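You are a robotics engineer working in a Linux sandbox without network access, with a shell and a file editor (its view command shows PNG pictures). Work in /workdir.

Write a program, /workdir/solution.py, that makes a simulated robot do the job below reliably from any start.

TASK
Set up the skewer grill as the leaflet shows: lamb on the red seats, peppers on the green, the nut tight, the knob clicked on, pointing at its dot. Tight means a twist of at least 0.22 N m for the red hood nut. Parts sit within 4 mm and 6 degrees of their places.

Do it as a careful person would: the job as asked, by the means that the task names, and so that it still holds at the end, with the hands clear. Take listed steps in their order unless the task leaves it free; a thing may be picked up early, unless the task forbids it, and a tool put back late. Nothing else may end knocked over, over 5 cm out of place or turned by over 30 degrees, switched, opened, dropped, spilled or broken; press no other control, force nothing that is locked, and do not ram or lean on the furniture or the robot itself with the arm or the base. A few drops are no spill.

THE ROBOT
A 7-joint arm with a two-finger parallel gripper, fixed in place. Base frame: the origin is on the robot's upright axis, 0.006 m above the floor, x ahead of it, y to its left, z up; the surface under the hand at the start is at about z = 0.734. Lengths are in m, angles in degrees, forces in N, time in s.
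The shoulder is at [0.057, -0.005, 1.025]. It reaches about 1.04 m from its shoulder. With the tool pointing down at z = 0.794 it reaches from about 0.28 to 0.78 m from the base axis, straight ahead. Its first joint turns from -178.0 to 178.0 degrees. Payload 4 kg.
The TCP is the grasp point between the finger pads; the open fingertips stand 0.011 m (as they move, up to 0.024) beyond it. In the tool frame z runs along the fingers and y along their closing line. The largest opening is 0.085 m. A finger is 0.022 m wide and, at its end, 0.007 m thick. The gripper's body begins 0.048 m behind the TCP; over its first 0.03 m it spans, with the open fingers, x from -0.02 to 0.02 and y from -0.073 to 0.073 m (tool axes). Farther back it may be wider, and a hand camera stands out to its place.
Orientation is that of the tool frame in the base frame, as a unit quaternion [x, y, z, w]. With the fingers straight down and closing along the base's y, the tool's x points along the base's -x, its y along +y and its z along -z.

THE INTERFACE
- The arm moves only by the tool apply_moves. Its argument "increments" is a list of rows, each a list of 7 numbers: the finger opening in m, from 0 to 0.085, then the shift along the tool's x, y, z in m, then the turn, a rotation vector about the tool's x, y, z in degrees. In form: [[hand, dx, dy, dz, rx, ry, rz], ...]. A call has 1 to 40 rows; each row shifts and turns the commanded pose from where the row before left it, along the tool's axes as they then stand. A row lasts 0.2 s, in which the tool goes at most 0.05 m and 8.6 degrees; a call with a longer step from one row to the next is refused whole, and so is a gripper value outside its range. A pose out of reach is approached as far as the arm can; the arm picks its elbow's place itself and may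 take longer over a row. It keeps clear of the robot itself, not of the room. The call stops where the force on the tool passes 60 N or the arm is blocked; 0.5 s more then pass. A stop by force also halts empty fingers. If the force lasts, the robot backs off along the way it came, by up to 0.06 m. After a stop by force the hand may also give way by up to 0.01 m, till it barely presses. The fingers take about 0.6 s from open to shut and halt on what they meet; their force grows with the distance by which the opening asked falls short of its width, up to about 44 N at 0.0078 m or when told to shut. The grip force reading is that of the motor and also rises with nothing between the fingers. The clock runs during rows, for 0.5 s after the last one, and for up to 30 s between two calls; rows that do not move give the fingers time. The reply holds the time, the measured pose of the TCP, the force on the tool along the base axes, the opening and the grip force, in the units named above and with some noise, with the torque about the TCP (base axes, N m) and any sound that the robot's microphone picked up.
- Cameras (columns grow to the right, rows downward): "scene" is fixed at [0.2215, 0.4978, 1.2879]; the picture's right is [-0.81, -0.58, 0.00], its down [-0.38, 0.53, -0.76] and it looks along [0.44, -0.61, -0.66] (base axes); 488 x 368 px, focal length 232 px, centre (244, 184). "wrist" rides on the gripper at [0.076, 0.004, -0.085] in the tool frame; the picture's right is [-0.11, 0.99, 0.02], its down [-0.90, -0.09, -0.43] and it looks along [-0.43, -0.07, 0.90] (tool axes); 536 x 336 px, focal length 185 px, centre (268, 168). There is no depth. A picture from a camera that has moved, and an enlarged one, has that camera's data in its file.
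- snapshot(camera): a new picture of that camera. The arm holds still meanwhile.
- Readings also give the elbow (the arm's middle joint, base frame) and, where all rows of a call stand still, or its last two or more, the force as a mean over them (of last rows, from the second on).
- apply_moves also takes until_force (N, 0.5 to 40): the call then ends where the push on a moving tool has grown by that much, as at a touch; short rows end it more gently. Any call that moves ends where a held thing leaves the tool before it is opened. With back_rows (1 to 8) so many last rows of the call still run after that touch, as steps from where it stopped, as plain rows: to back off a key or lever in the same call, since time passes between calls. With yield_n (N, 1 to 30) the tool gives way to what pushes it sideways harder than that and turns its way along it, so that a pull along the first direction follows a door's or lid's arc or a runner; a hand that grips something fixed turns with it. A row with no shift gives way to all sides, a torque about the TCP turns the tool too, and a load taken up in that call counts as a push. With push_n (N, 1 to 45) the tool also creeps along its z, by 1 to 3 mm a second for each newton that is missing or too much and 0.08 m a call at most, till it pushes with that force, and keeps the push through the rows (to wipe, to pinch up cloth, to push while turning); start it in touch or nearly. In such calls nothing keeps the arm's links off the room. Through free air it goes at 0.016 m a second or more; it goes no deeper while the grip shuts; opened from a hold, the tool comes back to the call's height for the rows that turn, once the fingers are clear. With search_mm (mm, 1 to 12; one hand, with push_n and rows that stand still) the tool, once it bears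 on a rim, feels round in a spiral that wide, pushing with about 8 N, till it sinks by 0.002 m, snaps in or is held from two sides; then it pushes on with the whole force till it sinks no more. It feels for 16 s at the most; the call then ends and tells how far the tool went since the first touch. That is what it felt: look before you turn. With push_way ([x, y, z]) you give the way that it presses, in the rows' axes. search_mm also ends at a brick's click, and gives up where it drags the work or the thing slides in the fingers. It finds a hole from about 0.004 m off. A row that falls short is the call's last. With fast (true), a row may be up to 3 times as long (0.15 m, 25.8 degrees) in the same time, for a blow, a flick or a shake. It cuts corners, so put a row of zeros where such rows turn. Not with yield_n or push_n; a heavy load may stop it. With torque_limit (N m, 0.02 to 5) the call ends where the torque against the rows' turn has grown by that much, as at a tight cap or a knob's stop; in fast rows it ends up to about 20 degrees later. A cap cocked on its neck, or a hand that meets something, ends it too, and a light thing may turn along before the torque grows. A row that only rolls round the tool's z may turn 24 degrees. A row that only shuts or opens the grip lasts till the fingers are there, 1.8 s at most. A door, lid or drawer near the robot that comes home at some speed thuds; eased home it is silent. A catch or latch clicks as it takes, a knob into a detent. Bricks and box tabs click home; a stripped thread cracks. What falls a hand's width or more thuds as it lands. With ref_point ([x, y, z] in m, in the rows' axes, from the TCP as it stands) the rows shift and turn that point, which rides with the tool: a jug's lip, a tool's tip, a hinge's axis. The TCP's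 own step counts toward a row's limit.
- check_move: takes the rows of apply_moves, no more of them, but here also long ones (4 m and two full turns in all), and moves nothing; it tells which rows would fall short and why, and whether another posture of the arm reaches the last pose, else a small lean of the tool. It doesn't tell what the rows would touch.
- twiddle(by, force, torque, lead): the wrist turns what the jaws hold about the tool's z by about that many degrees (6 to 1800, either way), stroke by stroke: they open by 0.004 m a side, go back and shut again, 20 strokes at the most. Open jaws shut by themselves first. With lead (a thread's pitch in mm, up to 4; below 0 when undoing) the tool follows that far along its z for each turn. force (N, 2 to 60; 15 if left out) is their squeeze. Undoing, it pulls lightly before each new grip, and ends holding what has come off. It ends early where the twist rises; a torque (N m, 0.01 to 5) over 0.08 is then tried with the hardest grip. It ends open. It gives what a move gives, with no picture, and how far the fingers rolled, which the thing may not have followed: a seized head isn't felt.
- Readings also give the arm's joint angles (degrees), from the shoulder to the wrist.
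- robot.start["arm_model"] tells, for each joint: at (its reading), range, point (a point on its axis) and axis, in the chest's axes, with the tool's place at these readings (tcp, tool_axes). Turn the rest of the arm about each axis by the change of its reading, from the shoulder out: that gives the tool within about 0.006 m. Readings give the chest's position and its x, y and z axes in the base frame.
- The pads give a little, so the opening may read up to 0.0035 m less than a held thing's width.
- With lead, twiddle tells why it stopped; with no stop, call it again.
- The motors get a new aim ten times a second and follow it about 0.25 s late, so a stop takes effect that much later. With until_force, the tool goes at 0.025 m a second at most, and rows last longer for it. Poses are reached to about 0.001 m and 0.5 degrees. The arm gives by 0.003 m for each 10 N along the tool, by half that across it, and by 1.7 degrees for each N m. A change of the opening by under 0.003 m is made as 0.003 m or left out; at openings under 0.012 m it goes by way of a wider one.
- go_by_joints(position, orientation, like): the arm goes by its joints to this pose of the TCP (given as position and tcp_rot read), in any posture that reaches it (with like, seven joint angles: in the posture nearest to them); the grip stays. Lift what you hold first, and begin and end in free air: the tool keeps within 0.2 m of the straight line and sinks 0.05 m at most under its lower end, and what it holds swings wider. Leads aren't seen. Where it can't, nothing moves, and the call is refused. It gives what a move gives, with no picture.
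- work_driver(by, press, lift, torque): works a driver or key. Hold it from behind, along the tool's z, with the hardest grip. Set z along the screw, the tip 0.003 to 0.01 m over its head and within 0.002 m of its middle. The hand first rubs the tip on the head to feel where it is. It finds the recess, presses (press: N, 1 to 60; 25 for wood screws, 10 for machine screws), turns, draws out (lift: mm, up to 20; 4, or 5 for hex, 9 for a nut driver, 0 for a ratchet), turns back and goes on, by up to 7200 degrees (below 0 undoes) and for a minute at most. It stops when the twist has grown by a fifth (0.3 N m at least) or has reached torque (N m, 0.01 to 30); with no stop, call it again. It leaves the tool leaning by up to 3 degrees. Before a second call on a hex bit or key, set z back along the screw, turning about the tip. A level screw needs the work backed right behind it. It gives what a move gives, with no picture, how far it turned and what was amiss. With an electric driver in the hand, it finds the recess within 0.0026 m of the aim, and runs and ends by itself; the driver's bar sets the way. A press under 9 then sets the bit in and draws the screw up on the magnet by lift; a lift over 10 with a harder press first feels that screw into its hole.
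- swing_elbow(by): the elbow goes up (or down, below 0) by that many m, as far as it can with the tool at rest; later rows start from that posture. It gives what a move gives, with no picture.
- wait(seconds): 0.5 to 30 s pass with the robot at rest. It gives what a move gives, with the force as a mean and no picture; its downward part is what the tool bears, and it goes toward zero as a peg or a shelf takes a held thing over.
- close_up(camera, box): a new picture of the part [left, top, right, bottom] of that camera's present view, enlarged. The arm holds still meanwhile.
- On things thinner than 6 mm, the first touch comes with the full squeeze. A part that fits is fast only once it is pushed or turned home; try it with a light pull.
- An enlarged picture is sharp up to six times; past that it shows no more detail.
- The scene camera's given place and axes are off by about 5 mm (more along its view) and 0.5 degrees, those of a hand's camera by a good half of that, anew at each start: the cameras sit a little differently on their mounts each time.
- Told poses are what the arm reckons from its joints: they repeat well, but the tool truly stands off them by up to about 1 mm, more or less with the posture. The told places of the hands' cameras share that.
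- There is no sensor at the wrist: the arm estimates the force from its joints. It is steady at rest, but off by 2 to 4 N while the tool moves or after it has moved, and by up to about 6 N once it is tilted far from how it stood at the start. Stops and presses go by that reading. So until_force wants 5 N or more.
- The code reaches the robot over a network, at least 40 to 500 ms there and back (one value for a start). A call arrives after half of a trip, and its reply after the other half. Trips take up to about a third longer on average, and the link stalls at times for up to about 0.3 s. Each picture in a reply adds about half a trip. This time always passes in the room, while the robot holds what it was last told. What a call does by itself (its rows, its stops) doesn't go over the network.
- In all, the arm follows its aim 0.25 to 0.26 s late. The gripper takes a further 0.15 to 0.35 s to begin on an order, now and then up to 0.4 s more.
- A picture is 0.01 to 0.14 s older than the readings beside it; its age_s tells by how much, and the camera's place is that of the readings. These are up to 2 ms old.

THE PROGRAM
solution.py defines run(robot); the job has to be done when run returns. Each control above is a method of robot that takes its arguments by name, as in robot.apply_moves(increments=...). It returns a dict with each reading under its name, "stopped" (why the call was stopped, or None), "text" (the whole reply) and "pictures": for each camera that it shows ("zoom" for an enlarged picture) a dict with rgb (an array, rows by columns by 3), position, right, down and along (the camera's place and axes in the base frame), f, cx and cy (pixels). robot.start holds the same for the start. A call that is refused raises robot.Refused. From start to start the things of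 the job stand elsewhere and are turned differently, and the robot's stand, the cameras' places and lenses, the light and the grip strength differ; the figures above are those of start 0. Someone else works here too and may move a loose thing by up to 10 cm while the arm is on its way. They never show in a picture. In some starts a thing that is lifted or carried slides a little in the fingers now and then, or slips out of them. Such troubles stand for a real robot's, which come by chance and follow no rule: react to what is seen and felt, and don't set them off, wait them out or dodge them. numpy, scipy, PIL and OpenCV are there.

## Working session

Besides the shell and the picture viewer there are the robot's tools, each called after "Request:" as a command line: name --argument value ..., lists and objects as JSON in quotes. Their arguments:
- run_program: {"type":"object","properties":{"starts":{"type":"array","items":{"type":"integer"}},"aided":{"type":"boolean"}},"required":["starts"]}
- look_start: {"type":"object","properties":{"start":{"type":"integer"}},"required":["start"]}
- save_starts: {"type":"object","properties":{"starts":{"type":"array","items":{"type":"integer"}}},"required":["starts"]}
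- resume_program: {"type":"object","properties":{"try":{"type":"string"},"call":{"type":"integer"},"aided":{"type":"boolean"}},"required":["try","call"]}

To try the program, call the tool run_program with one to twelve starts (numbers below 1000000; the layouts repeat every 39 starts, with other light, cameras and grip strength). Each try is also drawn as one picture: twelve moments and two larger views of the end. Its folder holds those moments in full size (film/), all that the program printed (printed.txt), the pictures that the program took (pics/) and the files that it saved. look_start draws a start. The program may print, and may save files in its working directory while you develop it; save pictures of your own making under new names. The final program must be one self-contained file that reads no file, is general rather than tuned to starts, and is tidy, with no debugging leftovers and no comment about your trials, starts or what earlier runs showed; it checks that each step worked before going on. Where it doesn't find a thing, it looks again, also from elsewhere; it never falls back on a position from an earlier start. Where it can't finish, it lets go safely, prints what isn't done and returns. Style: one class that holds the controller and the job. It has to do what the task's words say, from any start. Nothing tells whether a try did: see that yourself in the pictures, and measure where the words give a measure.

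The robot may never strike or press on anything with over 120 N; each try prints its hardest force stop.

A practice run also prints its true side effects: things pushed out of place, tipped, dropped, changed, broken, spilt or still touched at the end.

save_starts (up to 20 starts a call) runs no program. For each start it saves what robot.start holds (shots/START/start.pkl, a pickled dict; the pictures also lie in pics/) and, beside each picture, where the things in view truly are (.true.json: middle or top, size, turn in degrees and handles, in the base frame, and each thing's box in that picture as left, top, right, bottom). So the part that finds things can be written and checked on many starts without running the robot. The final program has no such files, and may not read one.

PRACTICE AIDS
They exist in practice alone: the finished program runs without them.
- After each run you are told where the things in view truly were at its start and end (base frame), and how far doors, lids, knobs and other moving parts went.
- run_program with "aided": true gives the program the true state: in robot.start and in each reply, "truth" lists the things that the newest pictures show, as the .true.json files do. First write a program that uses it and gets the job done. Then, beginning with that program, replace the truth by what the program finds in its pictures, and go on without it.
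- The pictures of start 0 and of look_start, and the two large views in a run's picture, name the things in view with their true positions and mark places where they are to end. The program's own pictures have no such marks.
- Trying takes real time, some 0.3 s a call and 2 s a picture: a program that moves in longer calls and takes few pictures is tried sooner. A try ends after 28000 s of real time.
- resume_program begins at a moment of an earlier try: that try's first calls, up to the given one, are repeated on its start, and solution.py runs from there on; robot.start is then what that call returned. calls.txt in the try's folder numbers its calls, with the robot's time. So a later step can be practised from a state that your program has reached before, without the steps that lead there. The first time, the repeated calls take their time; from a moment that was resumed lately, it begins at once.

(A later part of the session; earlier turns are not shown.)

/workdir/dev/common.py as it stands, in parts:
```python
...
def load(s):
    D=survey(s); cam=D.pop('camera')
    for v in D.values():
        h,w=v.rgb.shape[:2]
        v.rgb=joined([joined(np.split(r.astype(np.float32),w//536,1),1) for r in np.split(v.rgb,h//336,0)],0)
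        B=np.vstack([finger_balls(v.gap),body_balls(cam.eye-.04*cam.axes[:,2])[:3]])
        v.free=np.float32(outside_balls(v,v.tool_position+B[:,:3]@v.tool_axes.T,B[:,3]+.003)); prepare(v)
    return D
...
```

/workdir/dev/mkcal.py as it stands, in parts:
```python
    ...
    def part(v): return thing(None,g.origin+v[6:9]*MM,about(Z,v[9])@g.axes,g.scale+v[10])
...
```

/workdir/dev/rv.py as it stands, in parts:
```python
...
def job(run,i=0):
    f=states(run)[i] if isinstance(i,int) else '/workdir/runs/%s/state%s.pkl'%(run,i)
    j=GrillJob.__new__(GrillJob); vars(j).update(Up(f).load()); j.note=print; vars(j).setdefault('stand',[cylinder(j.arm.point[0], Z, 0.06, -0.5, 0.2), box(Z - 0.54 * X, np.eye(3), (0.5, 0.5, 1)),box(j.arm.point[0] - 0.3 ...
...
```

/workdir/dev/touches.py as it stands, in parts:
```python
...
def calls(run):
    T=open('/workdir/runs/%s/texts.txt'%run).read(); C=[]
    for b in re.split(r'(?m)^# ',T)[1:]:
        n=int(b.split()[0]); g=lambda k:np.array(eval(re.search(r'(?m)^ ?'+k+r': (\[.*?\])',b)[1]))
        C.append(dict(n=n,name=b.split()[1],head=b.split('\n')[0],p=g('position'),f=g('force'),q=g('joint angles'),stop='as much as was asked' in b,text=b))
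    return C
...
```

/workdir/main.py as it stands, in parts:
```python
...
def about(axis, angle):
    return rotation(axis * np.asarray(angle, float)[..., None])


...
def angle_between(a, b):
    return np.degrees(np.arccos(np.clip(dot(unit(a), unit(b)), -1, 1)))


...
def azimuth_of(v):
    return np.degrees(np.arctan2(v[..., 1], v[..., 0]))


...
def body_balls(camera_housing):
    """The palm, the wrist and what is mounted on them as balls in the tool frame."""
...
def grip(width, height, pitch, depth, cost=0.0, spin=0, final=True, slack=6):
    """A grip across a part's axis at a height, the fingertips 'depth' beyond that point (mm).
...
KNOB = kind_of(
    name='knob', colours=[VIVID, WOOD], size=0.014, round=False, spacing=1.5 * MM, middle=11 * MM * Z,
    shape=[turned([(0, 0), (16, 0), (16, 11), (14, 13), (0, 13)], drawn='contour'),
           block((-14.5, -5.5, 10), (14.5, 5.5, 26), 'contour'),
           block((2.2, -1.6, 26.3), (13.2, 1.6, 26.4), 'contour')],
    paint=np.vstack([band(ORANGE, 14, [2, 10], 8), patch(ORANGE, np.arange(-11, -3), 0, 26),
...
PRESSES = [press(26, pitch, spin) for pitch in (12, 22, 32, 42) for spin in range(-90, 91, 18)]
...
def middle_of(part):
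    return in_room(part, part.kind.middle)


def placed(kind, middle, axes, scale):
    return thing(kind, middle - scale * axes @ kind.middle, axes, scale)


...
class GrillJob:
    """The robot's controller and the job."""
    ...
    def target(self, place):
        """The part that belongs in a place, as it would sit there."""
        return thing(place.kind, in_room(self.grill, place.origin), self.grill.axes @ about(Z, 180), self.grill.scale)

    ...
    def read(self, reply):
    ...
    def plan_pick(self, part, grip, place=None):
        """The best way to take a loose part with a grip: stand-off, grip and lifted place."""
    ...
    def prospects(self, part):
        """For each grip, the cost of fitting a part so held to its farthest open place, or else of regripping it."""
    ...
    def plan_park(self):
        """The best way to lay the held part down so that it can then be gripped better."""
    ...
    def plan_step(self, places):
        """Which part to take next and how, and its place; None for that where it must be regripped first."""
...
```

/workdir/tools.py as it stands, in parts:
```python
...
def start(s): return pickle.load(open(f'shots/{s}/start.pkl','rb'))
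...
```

```bash
cd /workdir && cat dev/trace.py | head -70; ls dev | tr '\n' ' '; ls -d runs/*_start12 runs/*_start51; ls runs/*_start51/*.pkl | tail -5; awk '{print $4}' runs/035_start90/calls.txt | uniq -c | awk '$2=="apply_moves"' | wc -l
```

```text
# ---- development tail: logging, pictures and state
import pickle,time,traceback,os
np.set_printoptions(precision=3,suppress=True,linewidth=220,legacy='1.25')
def crop(v,parts,p,size=.1,px=200,others=()):
    z=px/(size*pixels_per_metre(v,p)); u=project(v,p)[0]; M=np.array([[z,0,px/2-z*u[0]],[0,z,px/2-z*u[1]]])
    im=cv2.warpAffine(np.float32(v.rgb),M,(px,px),flags=cv2.INTER_CUBIC); im=np.uint8(np.clip(im*min(2.5,235/(np.percentile(im,98)+1)),0,255))[...,::-1].copy()
    for part in parts:
        _,u,_,seen=trace(v,part,[o for o in others if o is not part])
        for x,y in np.rint(u[seen]*z+M[:,2]).astype(int):
            if 0<=x<px and 0<=y<px: im[y,x]=(255,255,0)
    return im
KINDS={k.name:k for k in (GRILL,TABLE,LEAFLET,BOARD,CUP,GUARD,HOOD,LAMB,PEPPER,NUT,KNOB)}
class Pk(pickle.Pickler):
    def persistent_id(s,o):
        if type(o) is Record:
            if KINDS.get(getattr(o,'name',0)) is o: return ('kind',o.name)
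            if hasattr(o,'file'): return ('view',o.file,o.eye,o.axes,o.middle,o.free.shape)
def read_view(f):
    v=pickle.load(open(f,'rb')); v.rgb=cv2.imdecode(v.rgb,1); v.free=cv2.imdecode(v.free,0); v.file=f; return changed(v,edges=edge_field(v.rgb,.9),colours=classify(v.rgb,v.palette),fields={})
class Up(pickle.Unpickler):
    def __init__(s,f): super().__init__(open(f,'rb')); s.dir=os.path.dirname(f); s.c={}
    def persistent_load(s,i):
        if i[0]=='kind': return KINDS[i[1]]
        f=os.path.join(s.dir,i[1])
        if f not in s.c: s.c[f]=read_view(f)
        v=changed(s.c[f],eye=i[2],axes=i[3])
        if len(i)>4 and i[5]!=v.free.shape:
            x,y=np.rint(v.middle-i[4]).astype(int); h,w=i[5]
            v=changed(v,middle=i[4],fields={},**{n:getattr(v,n)[y:y+h,x:x+w].copy() for n in('rgb','edges','colours','free')})
        return v
class Spy:
    def __init__(s,robot,L): s.r=robot; s.n=0; s.L=L; s.start=robot.start; s.Refused=robot.Refused; s.T=open('texts.txt','w')
    def __getattr__(s,name):
        def f(**kw):
            s.n+=1
            try: r=getattr(s.r,name)(**kw)
            except s.Refused as e: s.n-=1; print('   REFUSED',s.n,name,e,kw.get('like') and np.round(kw['like']),file=s.L,flush=True); raise
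            extra={k:v for k,v in r.items() if k not in('time_s','position','tcp_rot','force','torque','finger_gap','finger_force','joint angles','elbow','chest position','chest axes','text','pictures','truth') and v is not None and 'mean' not in k and 'allow' not in k and not k.startswith('stopped ')}
            if 'as much as was asked' in str(extra.get('stopped')): extra['stopped']='touch'
            if name!='close_up':
                print('#',s.n,name,{k:(v if k!='increments' else (len(v),np.round(v[0],4).tolist())) for k,v in kw.items() if k not in('like','orientation')},'\n',r['text'],file=s.T,flush=True)
                if extra: print('   call',s.n,name,extra,'F',r.get('force'),file=s.L,flush=True)
            return r
        return f
def start_job(robot,state=None):
    L=open('log.txt','w'); t0=time.time(); spy=Spy(robot,L); J=GrillJob; G=globals(); last={}
    def note(s,*a): print('%.0f/%.0f #%d'%(time.time()-t0,s.reply['time_s'],spy.n),*[round(x,2) if isinstance(x,float) else x.round(1) if isinstance(x,np.ndarray) and np.abs(x).max()>1 else x for x in a],file=L,flush=True)
    def save(s): Pk(open('state%04d.pkl'%spy.n,'wb')).dump({k:v for k,v in vars(s).items() if k not in('robot','twists')}); s.note('state saved')
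    J.note=note; J.save=save; shoot=J.shoot; ref=refine
    def shoot2(s,*a):
        v=shoot(s,*a); f='view%04d.pkl'%spy.n
        w=Record(**{k:x for k,x in vars(v).items() if k not in('tones','edges','fields','colours')}); w.palette=s.palette
        w.rgb=cv2.imencode('.png',np.uint8(np.clip(v.rgb+.5,0,255)))[1]; w.free=cv2.imencode('.png',np.uint8(v.free))[1]
        pickle.dump(w,open(f,'wb')); v.file=f; last['v']=v; last['i']=0; return v
    def refine2(views,part,others=(),*a,**k):
        p=ref(views,part,others,*a,**k)
        if views and views[-1] is last.get('v') and last['i']<6:
            Pk(open('fit%04d_%d.pkl'%(spy.n,last['i']),'wb')).dump((views,changed(part,views=0),[changed(o,views=0) for o in others],a,k,changed(p,views=0))); last['i']+=1
        return p
    confirm=J.confirm
    def confirm2(s,place):
        if place.kind in SKEWERS and s.held: s.hand_view(); s.note('after')
        return confirm(s,place)
    J.confirm=confirm2
    J.shoot=shoot2; G['refine']=refine2
    if state:
        j=J.__new__(J); vars(j).update(Up(state).load()); j.robot=spy; j.twists=itertools.cycle((0,0,35,-35,-20)); spy.n=int(state[-8:-4])
        for p in j.places:
            vars(p).setdefault('fast',False)
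_s.py cal.pkl cal2.pkl common.py draw.py ed.py ends.py go.py holds.py knobs.pkl leaf.py m2.py m3.py m4.py m5.py m6.py m_grill.py mkcal.py nk.py nutx.py pts.py rv.py slips.py survey.py t_all.py t_end.py t_ik.py t_k.py t_knob.py t_nut.py t_nut2.py t_nut3.py t_nut4.py t_sk.py t_tray.py touches.py trace.py truth.py tw.py v1.py v2.py v3.py v4.py v5.py v6.py v7.py x1.py x2.py runs/024_start12
90ls: cannot access 'runs/*_start51': No such file or directory
ls: cannot access 'runs/*_start51/*.pkl': No such file or directory
```

```bash
cd /workdir && awk '$2>1480' runs/035_start90/calls.txt | awk '{k=$4; if(k=="apply_moves"){printf "\n%s %s %s", $1,$2,k; for(i=5;i<=NF;i++) printf " %s",$i} else printf " %s", substr(k,1,1)}' | cut -c1-200 | tail -80
```

```text
1050 1589.6 apply_moves
1051 1592.7 apply_moves
1052 1593.9 apply_moves
1053 1597.1 apply_moves
1054 1598.3 apply_moves
1055 1601.4 apply_moves
1056 1602.6 apply_moves
1057 1605.7 apply_moves
1058 1607.1 apply_moves
1059 1610.2 apply_moves
1060 1611.4 apply_moves
1061 1614.5 apply_moves
1062 1615.7 apply_moves
1063 1618.8 apply_moves
1064 1620.2 apply_moves
1065 1623.3 apply_moves
1066 1624.5 apply_moves
1067 1627.6 apply_moves
1068 1628.8 apply_moves
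1069 1631.9 apply_moves
1070 1633.2 apply_moves
1071 1635.4 apply_moves
1072 1636.7 apply_moves
1073 1638.7 apply_moves
1074 1640.0 apply_moves
1075 1641.0 apply_moves
1076 1642.2 apply_moves
1077 1643.1 apply_moves
1078 1644.8 apply_moves
1079 1645.8 apply_moves
1080 1647.0 apply_moves
1081 1648.3 apply_moves
1082 1649.9 apply_moves w c g g g
1088 1660.3 apply_moves c c
1091 1662.2 apply_moves
1092 1664.3 apply_moves
1093 1666.3 apply_moves
1094 1667.6 apply_moves
1095 1670.6 apply_moves w c g g g w c c c c g w c c c c g w c c c c g w c c c c g w c c c c g w c c c c g w c c c c g w c c c c g w c c c c g w c c c c g w c c c c g w c c c c g w c c c c g w c c c c 
1209 1858.1 apply_moves c c
1212 1860.1 apply_moves
1213 1862.2 apply_moves
1214 1864.2 apply_moves
1215 1866.0 apply_moves
1216 1869.0 apply_moves w c g g g
1222 1885.7 apply_moves
1223 1889.0 apply_moves
1224 1890.6 apply_moves
1225 1892.3 apply_moves w g w c c c c g w c c c c g w c c c c g w c c c c g g
1253 1961.3 apply_moves c c
1256 1963.3 apply_moves
1257 1965.4 apply_moves
1258 1967.2 apply_moves
1259 1968.5 apply_moves
1260 1971.5 apply_moves w c g
1264 1983.5 apply_moves
1265 1987.0 apply_moves
1266 1988.3 apply_moves
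1267 1989.9 apply_moves w g w c c c c g w c c c c g w c c c c g w c c c c g w c c c c g w c c c c g w c c c c g w c c c c g w c c c c g w c c c c g w c c c c g w c c c c g w c c c c g w c c c c g w c 
1404 2229.3 apply_moves c c
1407 2231.2 apply_moves
1408 2233.2 apply_moves
1409 2235.3 apply_moves
1410 2237.1 apply_moves
1411 2240.1 apply_moves w c g
1415 2254.9 apply_moves
1416 2258.1 apply_moves
1417 2259.4 apply_moves
1418 2261.1 apply_moves w g w c c c c g w c c c c g w c c c c g w c c c c g w c c c c g w c c c c g w c c c c g w c c c c g w c c c c g w c c c c g w c c c c g w c c c c g w c c c c g w c c c c g w c 
1904 3220.3 apply_moves c c
1907 3222.4 apply_moves
1908 3224.4 apply_moves
1909 3226.4 apply_moves
1910 3227.2 apply_moves
1911 3228.7 apply_moves
1912 3231.7 apply_moves w c g
1916 3247.2 apply_moves
1917 3250.4 apply_moves
1918 3252.1 apply_moves
1919 3253.8 apply_moves w g w c c c c g w c c c c g w c c c c g w c c c c g w c c c c g w c c c c g w c c c c g w c c c c g w
```

Request:
save_starts --starts '[90]'

```text
shots/90: start.pkl, pics/000_scene.true.json, pics/000_wrist.true.json
```

```bash
cd /workdir && ls runs/024_start12/state*.pkl | tail -4; cat dev/t_k.py | head -50; cat dev/nk.py | head -60; ls shots | wc -l; ls runs/035_start90/pics | tail -4; cat runs/035_start90/pics/$(ls runs/035_start90/pics | grep json | tail -1)
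```

```text
runs/024_start12/state0703.pkl
runs/024_start12/state0717.pkl
runs/024_start12/state0744.pkl
runs/024_start12/state0775.pkl
from common import *
KP=pickle.load(open('dev/knobs.pkl','rb')); ims=[]
for s in (2,3,6,21,35):
    D,g=ready(s); k=g.scale; V=[D['L'+i] for i in '012']
    p=max((refine(V,refine(V,placed(KNOB,KP[s]-.003*Z,about(Z,a),k),(),(4,4,4,0,0,20))) for a in range(0,360,45)),key=lambda p:p.score)
    print(s,p.score,(p.origin-g.origin)[2]/k,angle_between(p.axes[:,2],Z),paint_scores(V,KNOB,k,middle_of(p)[None],p.axes[None]))
    ims+=[crop(v,[p],middle_of(p),.05,200) for v in V]
    for K in(NUT,CUP):
        t=[t for t in truth(s) if t['name']==TN[K.name]][0]
        p=refine(V,placed(K,np.array(t['centre']),np.eye(3),k),(),(3,3,3,0,0,0)); print('  ',p.score,off(s,p),(p.origin-g.origin)[2]/k,paint_scores(V,K,k,middle_of(p)[None],p.axes[None]))
        ims+=[crop(v,[p],middle_of(p),.05 if K is NUT else .06,200) for v in V]
sheet(ims,'v/a.png',9)
exec(open('dev/rv.py').read())
import os
runs=[r for r in sorted(os.listdir('runs')) if r[:3]>='021' and len(states(r))>2 and states(r)[0].endswith('0000.pkl')][::-1]
for run in runs[int(sys.argv[1])::2]:
    j=job(run,1); fs=sorted(glob.glob('runs/%s/view*.pkl'%run)); vs=[corrected(read_view(f),j.errors) for f in fs[2:8]+fs[12:16]]
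    old={p.kind.name:p for p in j.loose}; j.loose=[p for p in j.loose if p.kind not in (NUT,KNOB,CUP)]; out=run
    for kind in KNOB,NUT:
        known=j.things()+[changed(j.table,kind=BEFORE_THE_TABLE)]; t=time.time()
        c=np.append(in_room(j.table,-.23*X)[:2],j.grill.origin[2])
        ps=chosen(candidates(vs,kind,j.grill.scale,c,.64,known,1),known,2,0)
        p=ps[0]; j.loose.append(p)
        out+=' | %.2f/%.0f p%.2f d%.0f next %.2f'%(p.score,angle_between(p.axes[:,2],Z),max(paint_score([v],p) for v in best_views(vs,middle_of(p))),norm(middle_of(p)-middle_of(old[kind.name]))/MM,ps[1].score if ps[1:] else 0)
    print(out,flush=True)
41
994_zoom.json
994_zoom.png
995_zoom.json
995_zoom.png
{"position": [0.5012, 0.1481, 1.0952], "right": [0.7682, -0.64, 0.0159], "down": [-0.5909, -0.6993, 0.4024], "along": [-0.2464, -0.3185, -0.9153], "f": 247.5, "cx": 286.2, "cy": 141.1, "age_s": 0.021}
```

```bash
cd /workdir && cat dev/rv.py; python - <<'EOF'
import json
for t in json.load(open('shots/90/pics/000_scene.true.json')):
    if any(k in t.get('name','') for k in ('grill','knob')): print(t)
EOF
cat > dev/k90.py <<'EOF'
exec(open('dev/rv.py').read())
j=job('024_start12',-4)
print([(p.kind.name,p.done,p.fast) for p in j.places][-3:], j.grill.origin, j.grill.scale, azimuth_of(j.grill.axes[:,0]), j.arm.point[:2], j.camera.eye)
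st=pickle.load(open('shots/90/start.pkl','rb'))
k=GrillJob(Record(start=st)); print(k.arm.point[:2],k.camera.eye)
EOF
python dev/k90.py
```

```text
# helpers to look at the views/states of a run
import sys; sys.path.insert(0,'/workdir')
exec(open('/workdir/main.py').read()); exec(open('/workdir/dev/trace.py').read())
import glob
def states(run): return sorted(glob.glob('/workdir/runs/%s/state*.pkl'%run))
def job(run,i=0):
    f=states(run)[i] if isinstance(i,int) else '/workdir/runs/%s/state%s.pkl'%(run,i)
    j=GrillJob.__new__(GrillJob); vars(j).update(Up(f).load()); j.note=print; vars(j).setdefault('stand',[cylinder(j.arm.point[0], Z, 0.06, -0.5, 0.2), box(Z - 0.54 * X, np.eye(3), (0.5, 0.5, 1)),box(j.arm.point[0] - 0.35 * Z, np.eye(3), (0.12, 0.2, 0.2))]); j.twists=itertools.cycle((0,35,-35)); return j
def views(run,j=None,n=None):
    vs=[read_view(f) for f in sorted(glob.glob('/workdir/runs/%s/view*.pkl'%run))[:n]]
    return [corrected(v,j.errors) for v in vs] if j else vs
def drawn(v,parts,z=1,others=()):
    im=np.uint8(np.clip(v.rgb,0,255))[...,::-1]; im=cv2.resize(im,None,fx=z,fy=z,interpolation=cv2.INTER_AREA if z<1 else cv2.INTER_CUBIC).copy()
    for part in parts:
        _,u,_,seen=trace(v,part,[o for o in others if o is not part])
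        for x,y in np.rint((u[seen]+.5)*z-.5).astype(int):
            if 0<=x<im.shape[1] and 0<=y<im.shape[0]: im[y,x]=(255,255,0)
    return im
def sheet(ims,cols,name):
    h=max(i.shape[0] for i in ims); w=max(i.shape[1] for i in ims); rows=-(-len(ims)//cols); S=np.zeros((rows*h,cols*w,3),np.uint8)
    for k,i in enumerate(ims): S[k//cols*h:k//cols*h+i.shape[0],k%cols*w:k%cols*w+i.shape[1]]=i
    cv2.imwrite('/workdir/v/%s.png'%name,S)
def save(j,f): Pk(open(f,'wb')).dump({k:v for k,v in vars(j).items() if k not in('robot','twists','note')})
def redetect(run):
    j=job(run,int(states(run)[0].endswith('0000.pkl'))); j.places=[]; vs=views(run,j,7); j.loose=[]; t=time.time(); j.detect(vs[1:],in_room(j.table,(-0.23,0,0)),0.6)
    print(run,'%.0fs'%(time.time()-t),' '.join('%s:%.2f/%.0f'%(p.kind.name[:3],p.score,angle_between(p.axes[:,2],Z)) for p in j.loose)); return j,vs
def fits(run,ns,name='a',cols=3,h=420):
    ims=[]
    for n in ns:
        fs=sorted(glob.glob('/workdir/runs/%s/fit%04d_*.pkl'%(run,n))); vs,p0,others,a,k,p=Up(fs[-1]).load(); v=vs[-1]
        im=drawn(v,[p],min(h/v.rgb.shape[0],536/v.rgb.shape[1]),others); cv2.putText(im,str(n),(4,16),0,.5,(0,255,255)); ims.append(im)
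    sheet(ims,cols,name)
def relative(part,position,axes): return carried(part,-position@axes,axes.T)
[('hood', True, False), ('nut', True, False), ('knob', False, False)] [0.452 0.084 0.745] 0.9602026168263271 -159.00132699690496 [[ 0.06   0.     0.896]
 [ 0.06  -0.005  1.025]] [ 0.077  0.003 -0.078]
[[ 0.06   0.     0.896]
 [ 0.06  -0.005  1.025]] [ 0.084 -0.001 -0.083]Traceback (most recent call last):
  File "<stdin>", line 3, in <module>
  File "<stdin>", line 3, in <genexpr>
AttributeError: 'str' object has no attribute 'get'
```

```bash
cd /workdir && cat > dev/k90.py <<'EOF'
exec(open('dev/rv.py').read())
j=job('024_start12',-4); j.note=lambda *a:0
for k in ('regrips','setbacks'): setattr(j,k,0)
j.flats=[]; j.failures=[]
st=pickle.load(open('shots/90/start.pkl','rb'))
k=GrillJob(Record(start=st))
place=j.places[-1]; part=j.target(place); print(part.origin)
def show():
    print(' '.join('%.1f'%(o.cost) for o in j.prospects(part)[1] if o.grip.final))
    print('  press',' '.join('%.0f'%j.plan_pick(part,g,place).cost for g in PRESSES))
j.arm=k.arm; j.stand=k.stand
j.body=body_balls(j.camera.eye - 0.04 * j.camera.axes[:, 2]); show()
j.body=k.body; j.camera=k.camera; show()
j.grill.origin[2]=0.747; show()
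EOF
python dev/k90.py; python - <<'EOF'
import json
t=json.load(open('/workdir/shots/90/pics/000_scene.true.json')); print(str(t)[:600])
EOF
```

```text
[0.338 0.041 0.776]
12.0 12.0 12.0 12.0 12.0 12.0 12.0 12.0 12.0 12.0 12.0 12.0 12.0 4.5 12.0 12.0 12.0 12.0 12.0 12.0 12.0 2.8 12.0 3.7 12.0 12.0 12.0 12.0 12.0 2.0 12.0 1.8 6.3 5.2
  press inf inf inf inf inf inf inf inf inf inf inf inf inf inf inf inf inf inf inf 7 inf inf inf inf inf inf inf inf inf inf 6 12 inf inf inf inf inf inf inf inf inf 7 5 inf
12.0 12.0 12.0 12.0 12.0 12.0 12.0 12.0 12.0 12.0 12.0 12.0 12.0 4.5 12.0 12.0 12.0 12.0 12.0 12.0 12.0 2.8 12.0 3.7 12.0 12.0 12.0 12.0 12.0 2.0 12.0 1.8 6.3 5.2
  press inf inf inf inf inf inf inf inf inf inf inf inf inf inf inf inf inf inf inf 7 inf inf inf inf inf inf inf inf inf inf 6 12 inf inf inf inf inf inf inf inf inf 7 5 inf
12.0 12.0 12.0 12.0 12.0 12.0 12.0 12.0 12.0 12.0 12.0 12.0 12.0 4.5 12.0 12.0 12.0 12.0 12.0 12.0 12.0 2.7 12.0 3.7 12.0 12.0 12.0 12.0 12.0 2.0 12.0 1.8 6.3 5.2
  press inf inf inf inf inf inf inf inf inf inf inf inf inf inf inf inf inf inf inf 7 inf inf inf inf inf inf inf inf inf inf 6 12 inf inf inf inf inf inf inf inf inf 7 5 inf
{'time_s': 0.0, 'things': [{'name': 'skewer grill', 'centre': [0.428, 0.075, 0.856], 'size': [0.189, 0.239, 0.22], 'yaw': -69.0, 'tilt': 0, 'foot_top_z': [0.746, 0.966], 'box': [278, 190, 352, 271]}, {'name': 'drip cup', 'centre': [0.402, 0.238, 0.772], 'size': [0.044, 0.044, 0.03], 'yaw': -104.0, 'tilt': 0, 'foot_top_z': [0.757, 0.787], 'box': [267, 253, 282, 269]}, {'name': 'drip cup', 'centre': [0.334, 0.325, 0.772], 'size': [0.044, 0.044, 0.03], 'yaw': 87.0, 'tilt': 0, 'foot_top_z': [0.757, 0.787], 'box': [252, 284, 268, 302]}, {'name': 'drip cup', 'centre': [0.325, 0.249, 0.772], 'size': 
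```

```bash
cd /workdir && cat > dev/cp.py <<'EOF'
# contact sheet of the pictures of given calls of a release run: python dev/cp.py RUN call...
import sys,cv2,numpy as np,glob,os
run=sys.argv[1]; calls=[int(l.split()[0]) for l in open('runs/%s/calls.txt'%run) if 'close_up' in l]
fs=sorted(glob.glob('runs/%s/pics/*_zoom.png'%run),key=lambda f:int(os.path.basename(f).split('_')[0])); print(len(calls),len(fs),fs[:2],fs[-1])
ims=[]
for c in map(int,sys.argv[2:]):
    i=min(range(len(calls)),key=lambda i:abs(calls[i]-c)); im=cv2.resize(cv2.imread(fs[i]),(400,251),interpolation=cv2.INTER_AREA); cv2.putText(im,str(calls[i]),(4,16),0,.5,(0,255,255)); ims.append(im)
while len(ims)%4: ims.append(ims[0]*0)
cv2.imwrite('v/a.png',np.vstack([np.hstack(ims[i:i+4]) for i in range(0,len(ims),4)]))
EOF
python dev/cp.py 035_start90 1089 1090 1097 1210 1211 1218 1254 1255 1262 1405 1406 1413 1905 1906 1914 1923
```

```text
981 981 ['runs/035_start90/pics/004_zoom.png', 'runs/035_start90/pics/005_zoom.png'] runs/035_start90/pics/2039_zoom.png
```

View /workdir/v/a.png

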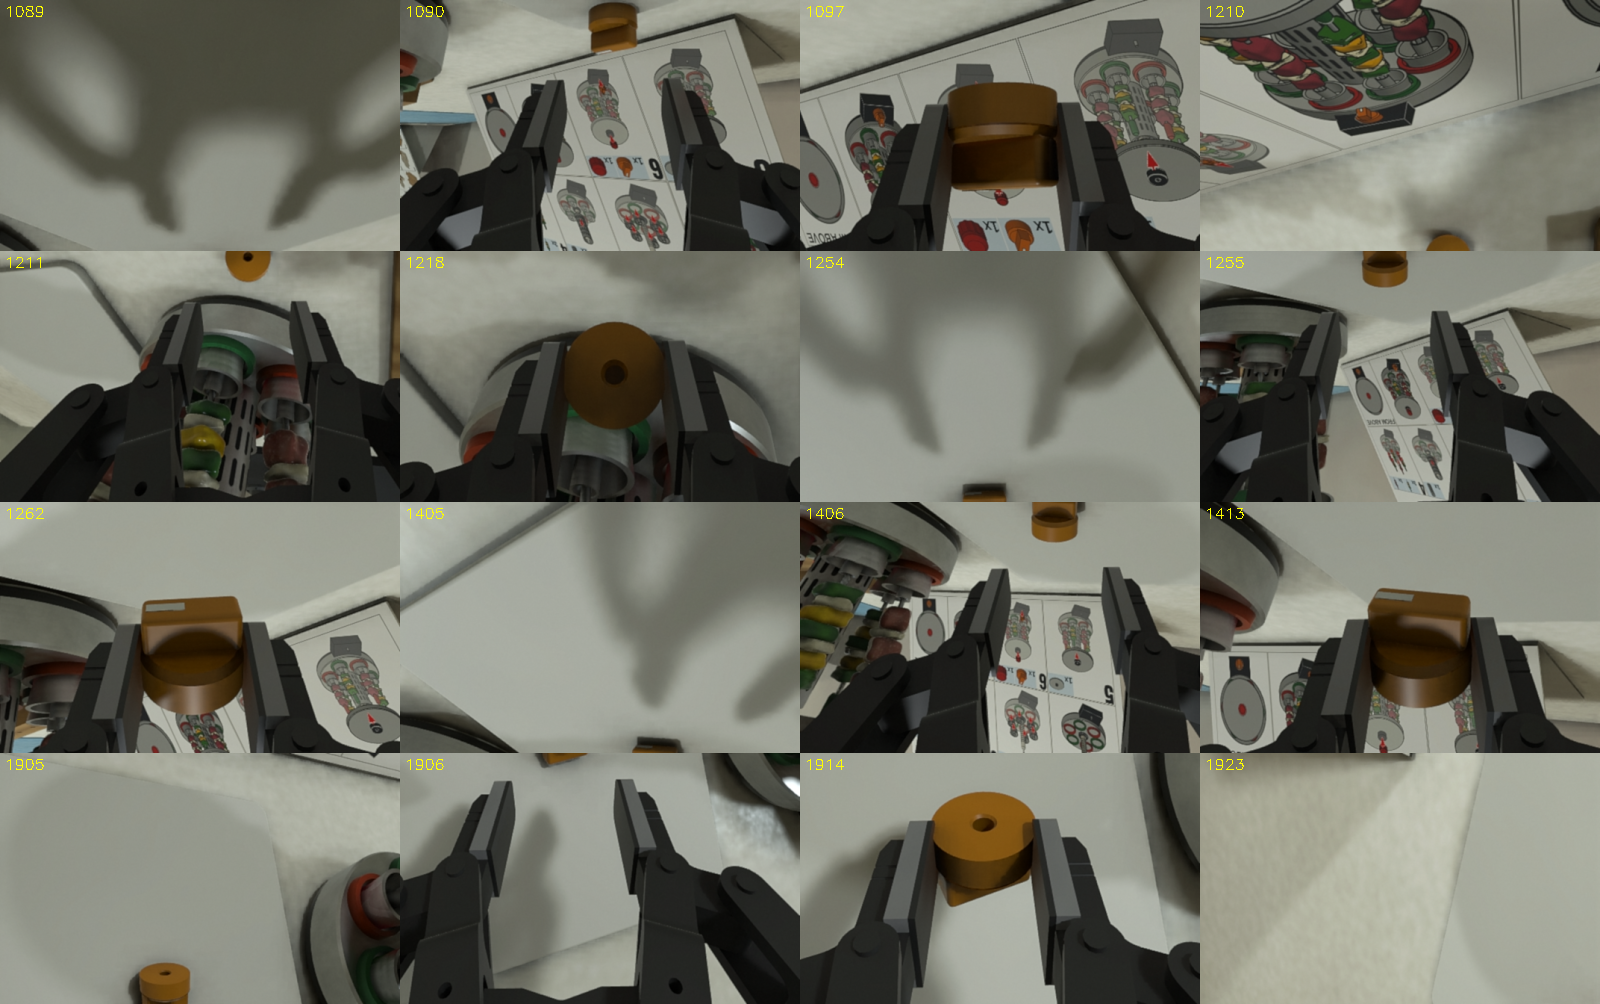

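```bash
cd /workdir && cat > dev/k90.py <<'EOF'
exec(open('dev/rv.py').read())
j=job('024_start12',-4); j.note=lambda *a:0
for k in ('regrips','setbacks'): setattr(j,k,0)
j.flats=[np.array([x,y,.7555]) for x,y in ((.402,.238),(.334,.325),(.325,.249),(.474,.402),(.456,.311),(.462,.23))]; j.failures=[]; j.unknown=[]
place=j.places[-1]; k=j.grill.scale
def desc(g): return 'pitch %.0f final %s'%(angle_between(-g.tool[:,2],Z)*np.sign(-g.tool[2,0]+1e-9),g.final)
for start in (placed(KNOB,np.array([.46,.31,.77]),about(Z,20)@about(Y,180),k),):
    part=start
    for n in range(4):
        j.loose=[part]; j.held=None; t=time.time(); plan=j.plan_step([place]); print('pick',plan.cost,desc(plan.hold.grip),bool(plan.place),'%.0fs'%(time.time()-t))
        if plan.place: break
        j.regrips+=1; j.loose=[]; j.held=plan.hold; j.joints=plan.joints; j.position=plan.stops[2]
        pp=j.plan_put
        def spy(h,target,rise,but=None):
            p=pp(h,target,rise,but)
            if rise==.05: log.append((round(angle_between(target.axes[:,2],Z)),p.cost))
            return p
        log=[]; j.plan_put=spy; t=time.time(); p=j.plan_park(); del j.plan_put; part=p.part
        print(' park',p.cost,angle_between(part.axes[:,2],Z),middle_of(part),'%.0fs'%(time.time()-t),{l:(sum(a==l for a,c in log),min([c for a,c in log if a==l],default=0)) for l in (0,90,180)})
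EOF
python dev/k90.py; python dev/cp.py 035_start90 1229 1230 1231 1232 1235 1236 1237 1238 1271 1272 1273 1274 1277 1278 1279 1280
```

```text
pick 12.40034283989534 pitch -135 final False False 1s
 park 19.684719373071403 89.99999999999999 [0.456 0.311 0.77 ] 6s {0: (80, inf), 90: (80, 0.6857723169391138), 180: (0, 0)}
pick 5.996221538092852 pitch 42 final True True 1s
981 981 ['runs/035_start90/pics/004_zoom.png', 'runs/035_start90/pics/005_zoom.png'] runs/035_start90/pics/2039_zoom.png
```

View /workdir/v/a.png

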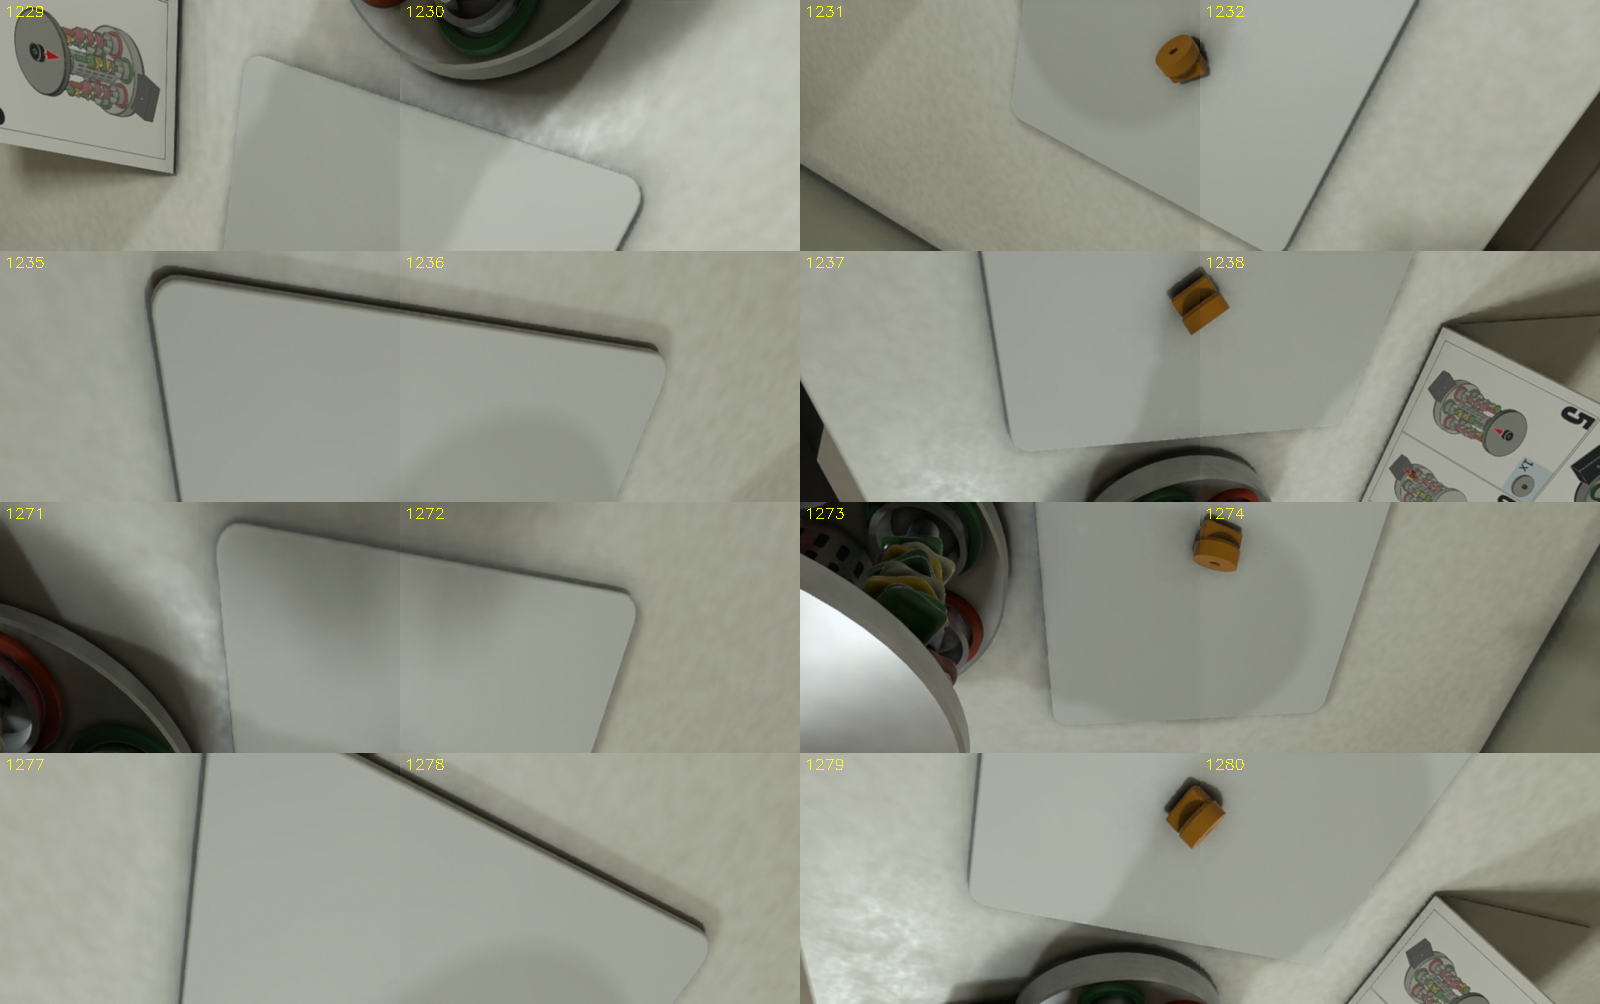

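```bash
cd /workdir && grep -n "SIDEWAYS" src/*.py && sed -n '/def plan_park/,/def burden/p' src/65_plan.py && sed -n '/def park/,/# ------/p' src/70_job.py && grep -n "setbacks" src/*.py && sed -n 70,100p dev/trace.py && cat dev/survey.py | head -20
```

```text
src/35_parts.py:83:SIDEWAYS = -135, -90, -45, 45, 90, 135, 180
src/35_parts.py:122:    + [grip(46, 20, pitch, 8, cost=abs(pitch) / 20, final=False) for pitch in SIDEWAYS],
src/35_parts.py:147:    + [grip(33, 10, pitch, 4, cost=abs(pitch) / 20 + 4, final=False) for pitch in SIDEWAYS],
src/35_parts.py:162:    + [grip(32, 7, pitch, 4, cost=abs(pitch) / 20, spin=spin, final=False) for pitch in SIDEWAYS for spin in turns(12)],
    def plan_park(self):
        """The best way to lay the held part down so that it can then be gripped better."""
        held, kind, best = self.held, self.held.kind, NO_PLAN
        options = [option for option in self.prospects(held)[1] if option.place]
        enough = 5 + min([option.cost + option.grip.cost for option in options], default=REGRIP)
        rests = [(round(lean / 90) * 90, height) for lean, height, _, _ in kind.rests if not 0 < lean < 60]
        for (lean, height), spot in itertools.product(rests, self.free_spots(0.04 + 1.4 * kind.size)):
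            for heading in (0, 40, -40, 80, -80, 130, -130, 180) if lean == 90 or not kind.round else (0,):
                axes = about(Z, azimuth_of(-spot) + heading) @ about(Y, lean)
                if lean == 90:
                    axes = axes @ about(Z, -azimuth_of(held.axes[2]))
                part = placed(kind, spot + height * held.scale * MM * Z, axes, held.scale)
                if best.cost < enough + lean / 15 or any(clash(part, other) > 4 * MM for other in self.things()):
                    continue
                plan = self.plan_put(held, part, 0.05)
                cost = plan.cost + lean / 15
                if cost < best.cost:
                    pick = self.best_pick([changed(option, part=part) for option in options], best.cost - cost)
                    best = cheapest([best, changed(plan, cost=cost + min(pick.cost, enough + REGRIP), part=part)])
        return best

    def burden(self, part):
    def park(self):
        """Lays the held part down on a free spot and looks how it came to rest."""
        plan = required(self.plan_park(), f'there is no room to lay the {self.held.kind.name} down')
        self.travel(plan)
        self.feel_to(plan.stops[1] - 2 * MM * Z, slow=0.025)
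        self.let_go()
        self.search(middle_of(plan.part), 0.1)

    # ------------------------------------------------------------ fitting parts to the grill
src/50_arm.py:58:        self.sounds, self.setbacks, self.regrips = '', 0, 0
src/70_job.py:261:        if abs(turn) < 2 + self.setbacks / 4:
src/70_job.py:314:        if self.setbacks >= 3:
src/70_job.py:321:        while self.setbacks < 12 and (not self.places or self.open_places() or upset):
src/70_job.py:338:            self.setbacks += 1
src/70_job.py:340:                least, self.setbacks, self.regrips = left, 0, 0
            vars(p).setdefault('fast',False)
        vars(j).setdefault('failures',[]); vars(j).setdefault('doubt',None); vars(j).setdefault('sounds',''); j.setbacks=j.regrips=0; j.arm.limits[1,0]=-6
    else: j=J(spy)
    return j,L

import pickle,time,traceback
def disc(c,r,lo,hi):
    d=direction(np.arange(0,360,20))*r
    return np.vstack([c+d+lo*Z,c+d+hi*Z])
def run(robot):
    L=open('log.txt','w'); np.set_printoptions(precision=3,suppress=True,linewidth=200); t0=time.time()
    def note(s,*a): print('%.0f'%(time.time()-t0),s.reply['time_s'],*a,file=L,flush=True)
    GrillJob.note=note
    j=GrillJob(robot); D={'camera':j.camera}
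    try:
        T=robot.start['truth']; g=[t for t in T if t['name']=='skewer grill'][0]
        k=g['size'][2]/.228; j.table=g['foot_top_z'][0]
        G=np.array(g['centre'])+direction(g['yaw']+90)*.026*k; G[2]=j.table
        j.extra=[cylinder(G,Z,.02,0,.228*k),box(np.array([.8,0,j.table]),np.eye(3),(.6,1.5,.17)),box(np.array([1.2,0,j.table]),np.eye(3),(.42,1.5,.3))]
        def shot(tag,c,pts,az,lean,dist,side,grain):
            a,l=grid(np.arange(0,360,15),np.arange(0,50,5)); ways=direction(a,l)
            j.go_and_face(c,ways,dist,angle_between(ways,direction(az,lean))/5,side)
            j.note(tag,j.position,(j.position-j.aim[0])*1e3,rotation_vector(j.axes.T@j.aim[1]),j.joints)
            D[tag]=j.shoot(pts,grain); j.note(D[tag].rgb.shape,D[tag].f)
```

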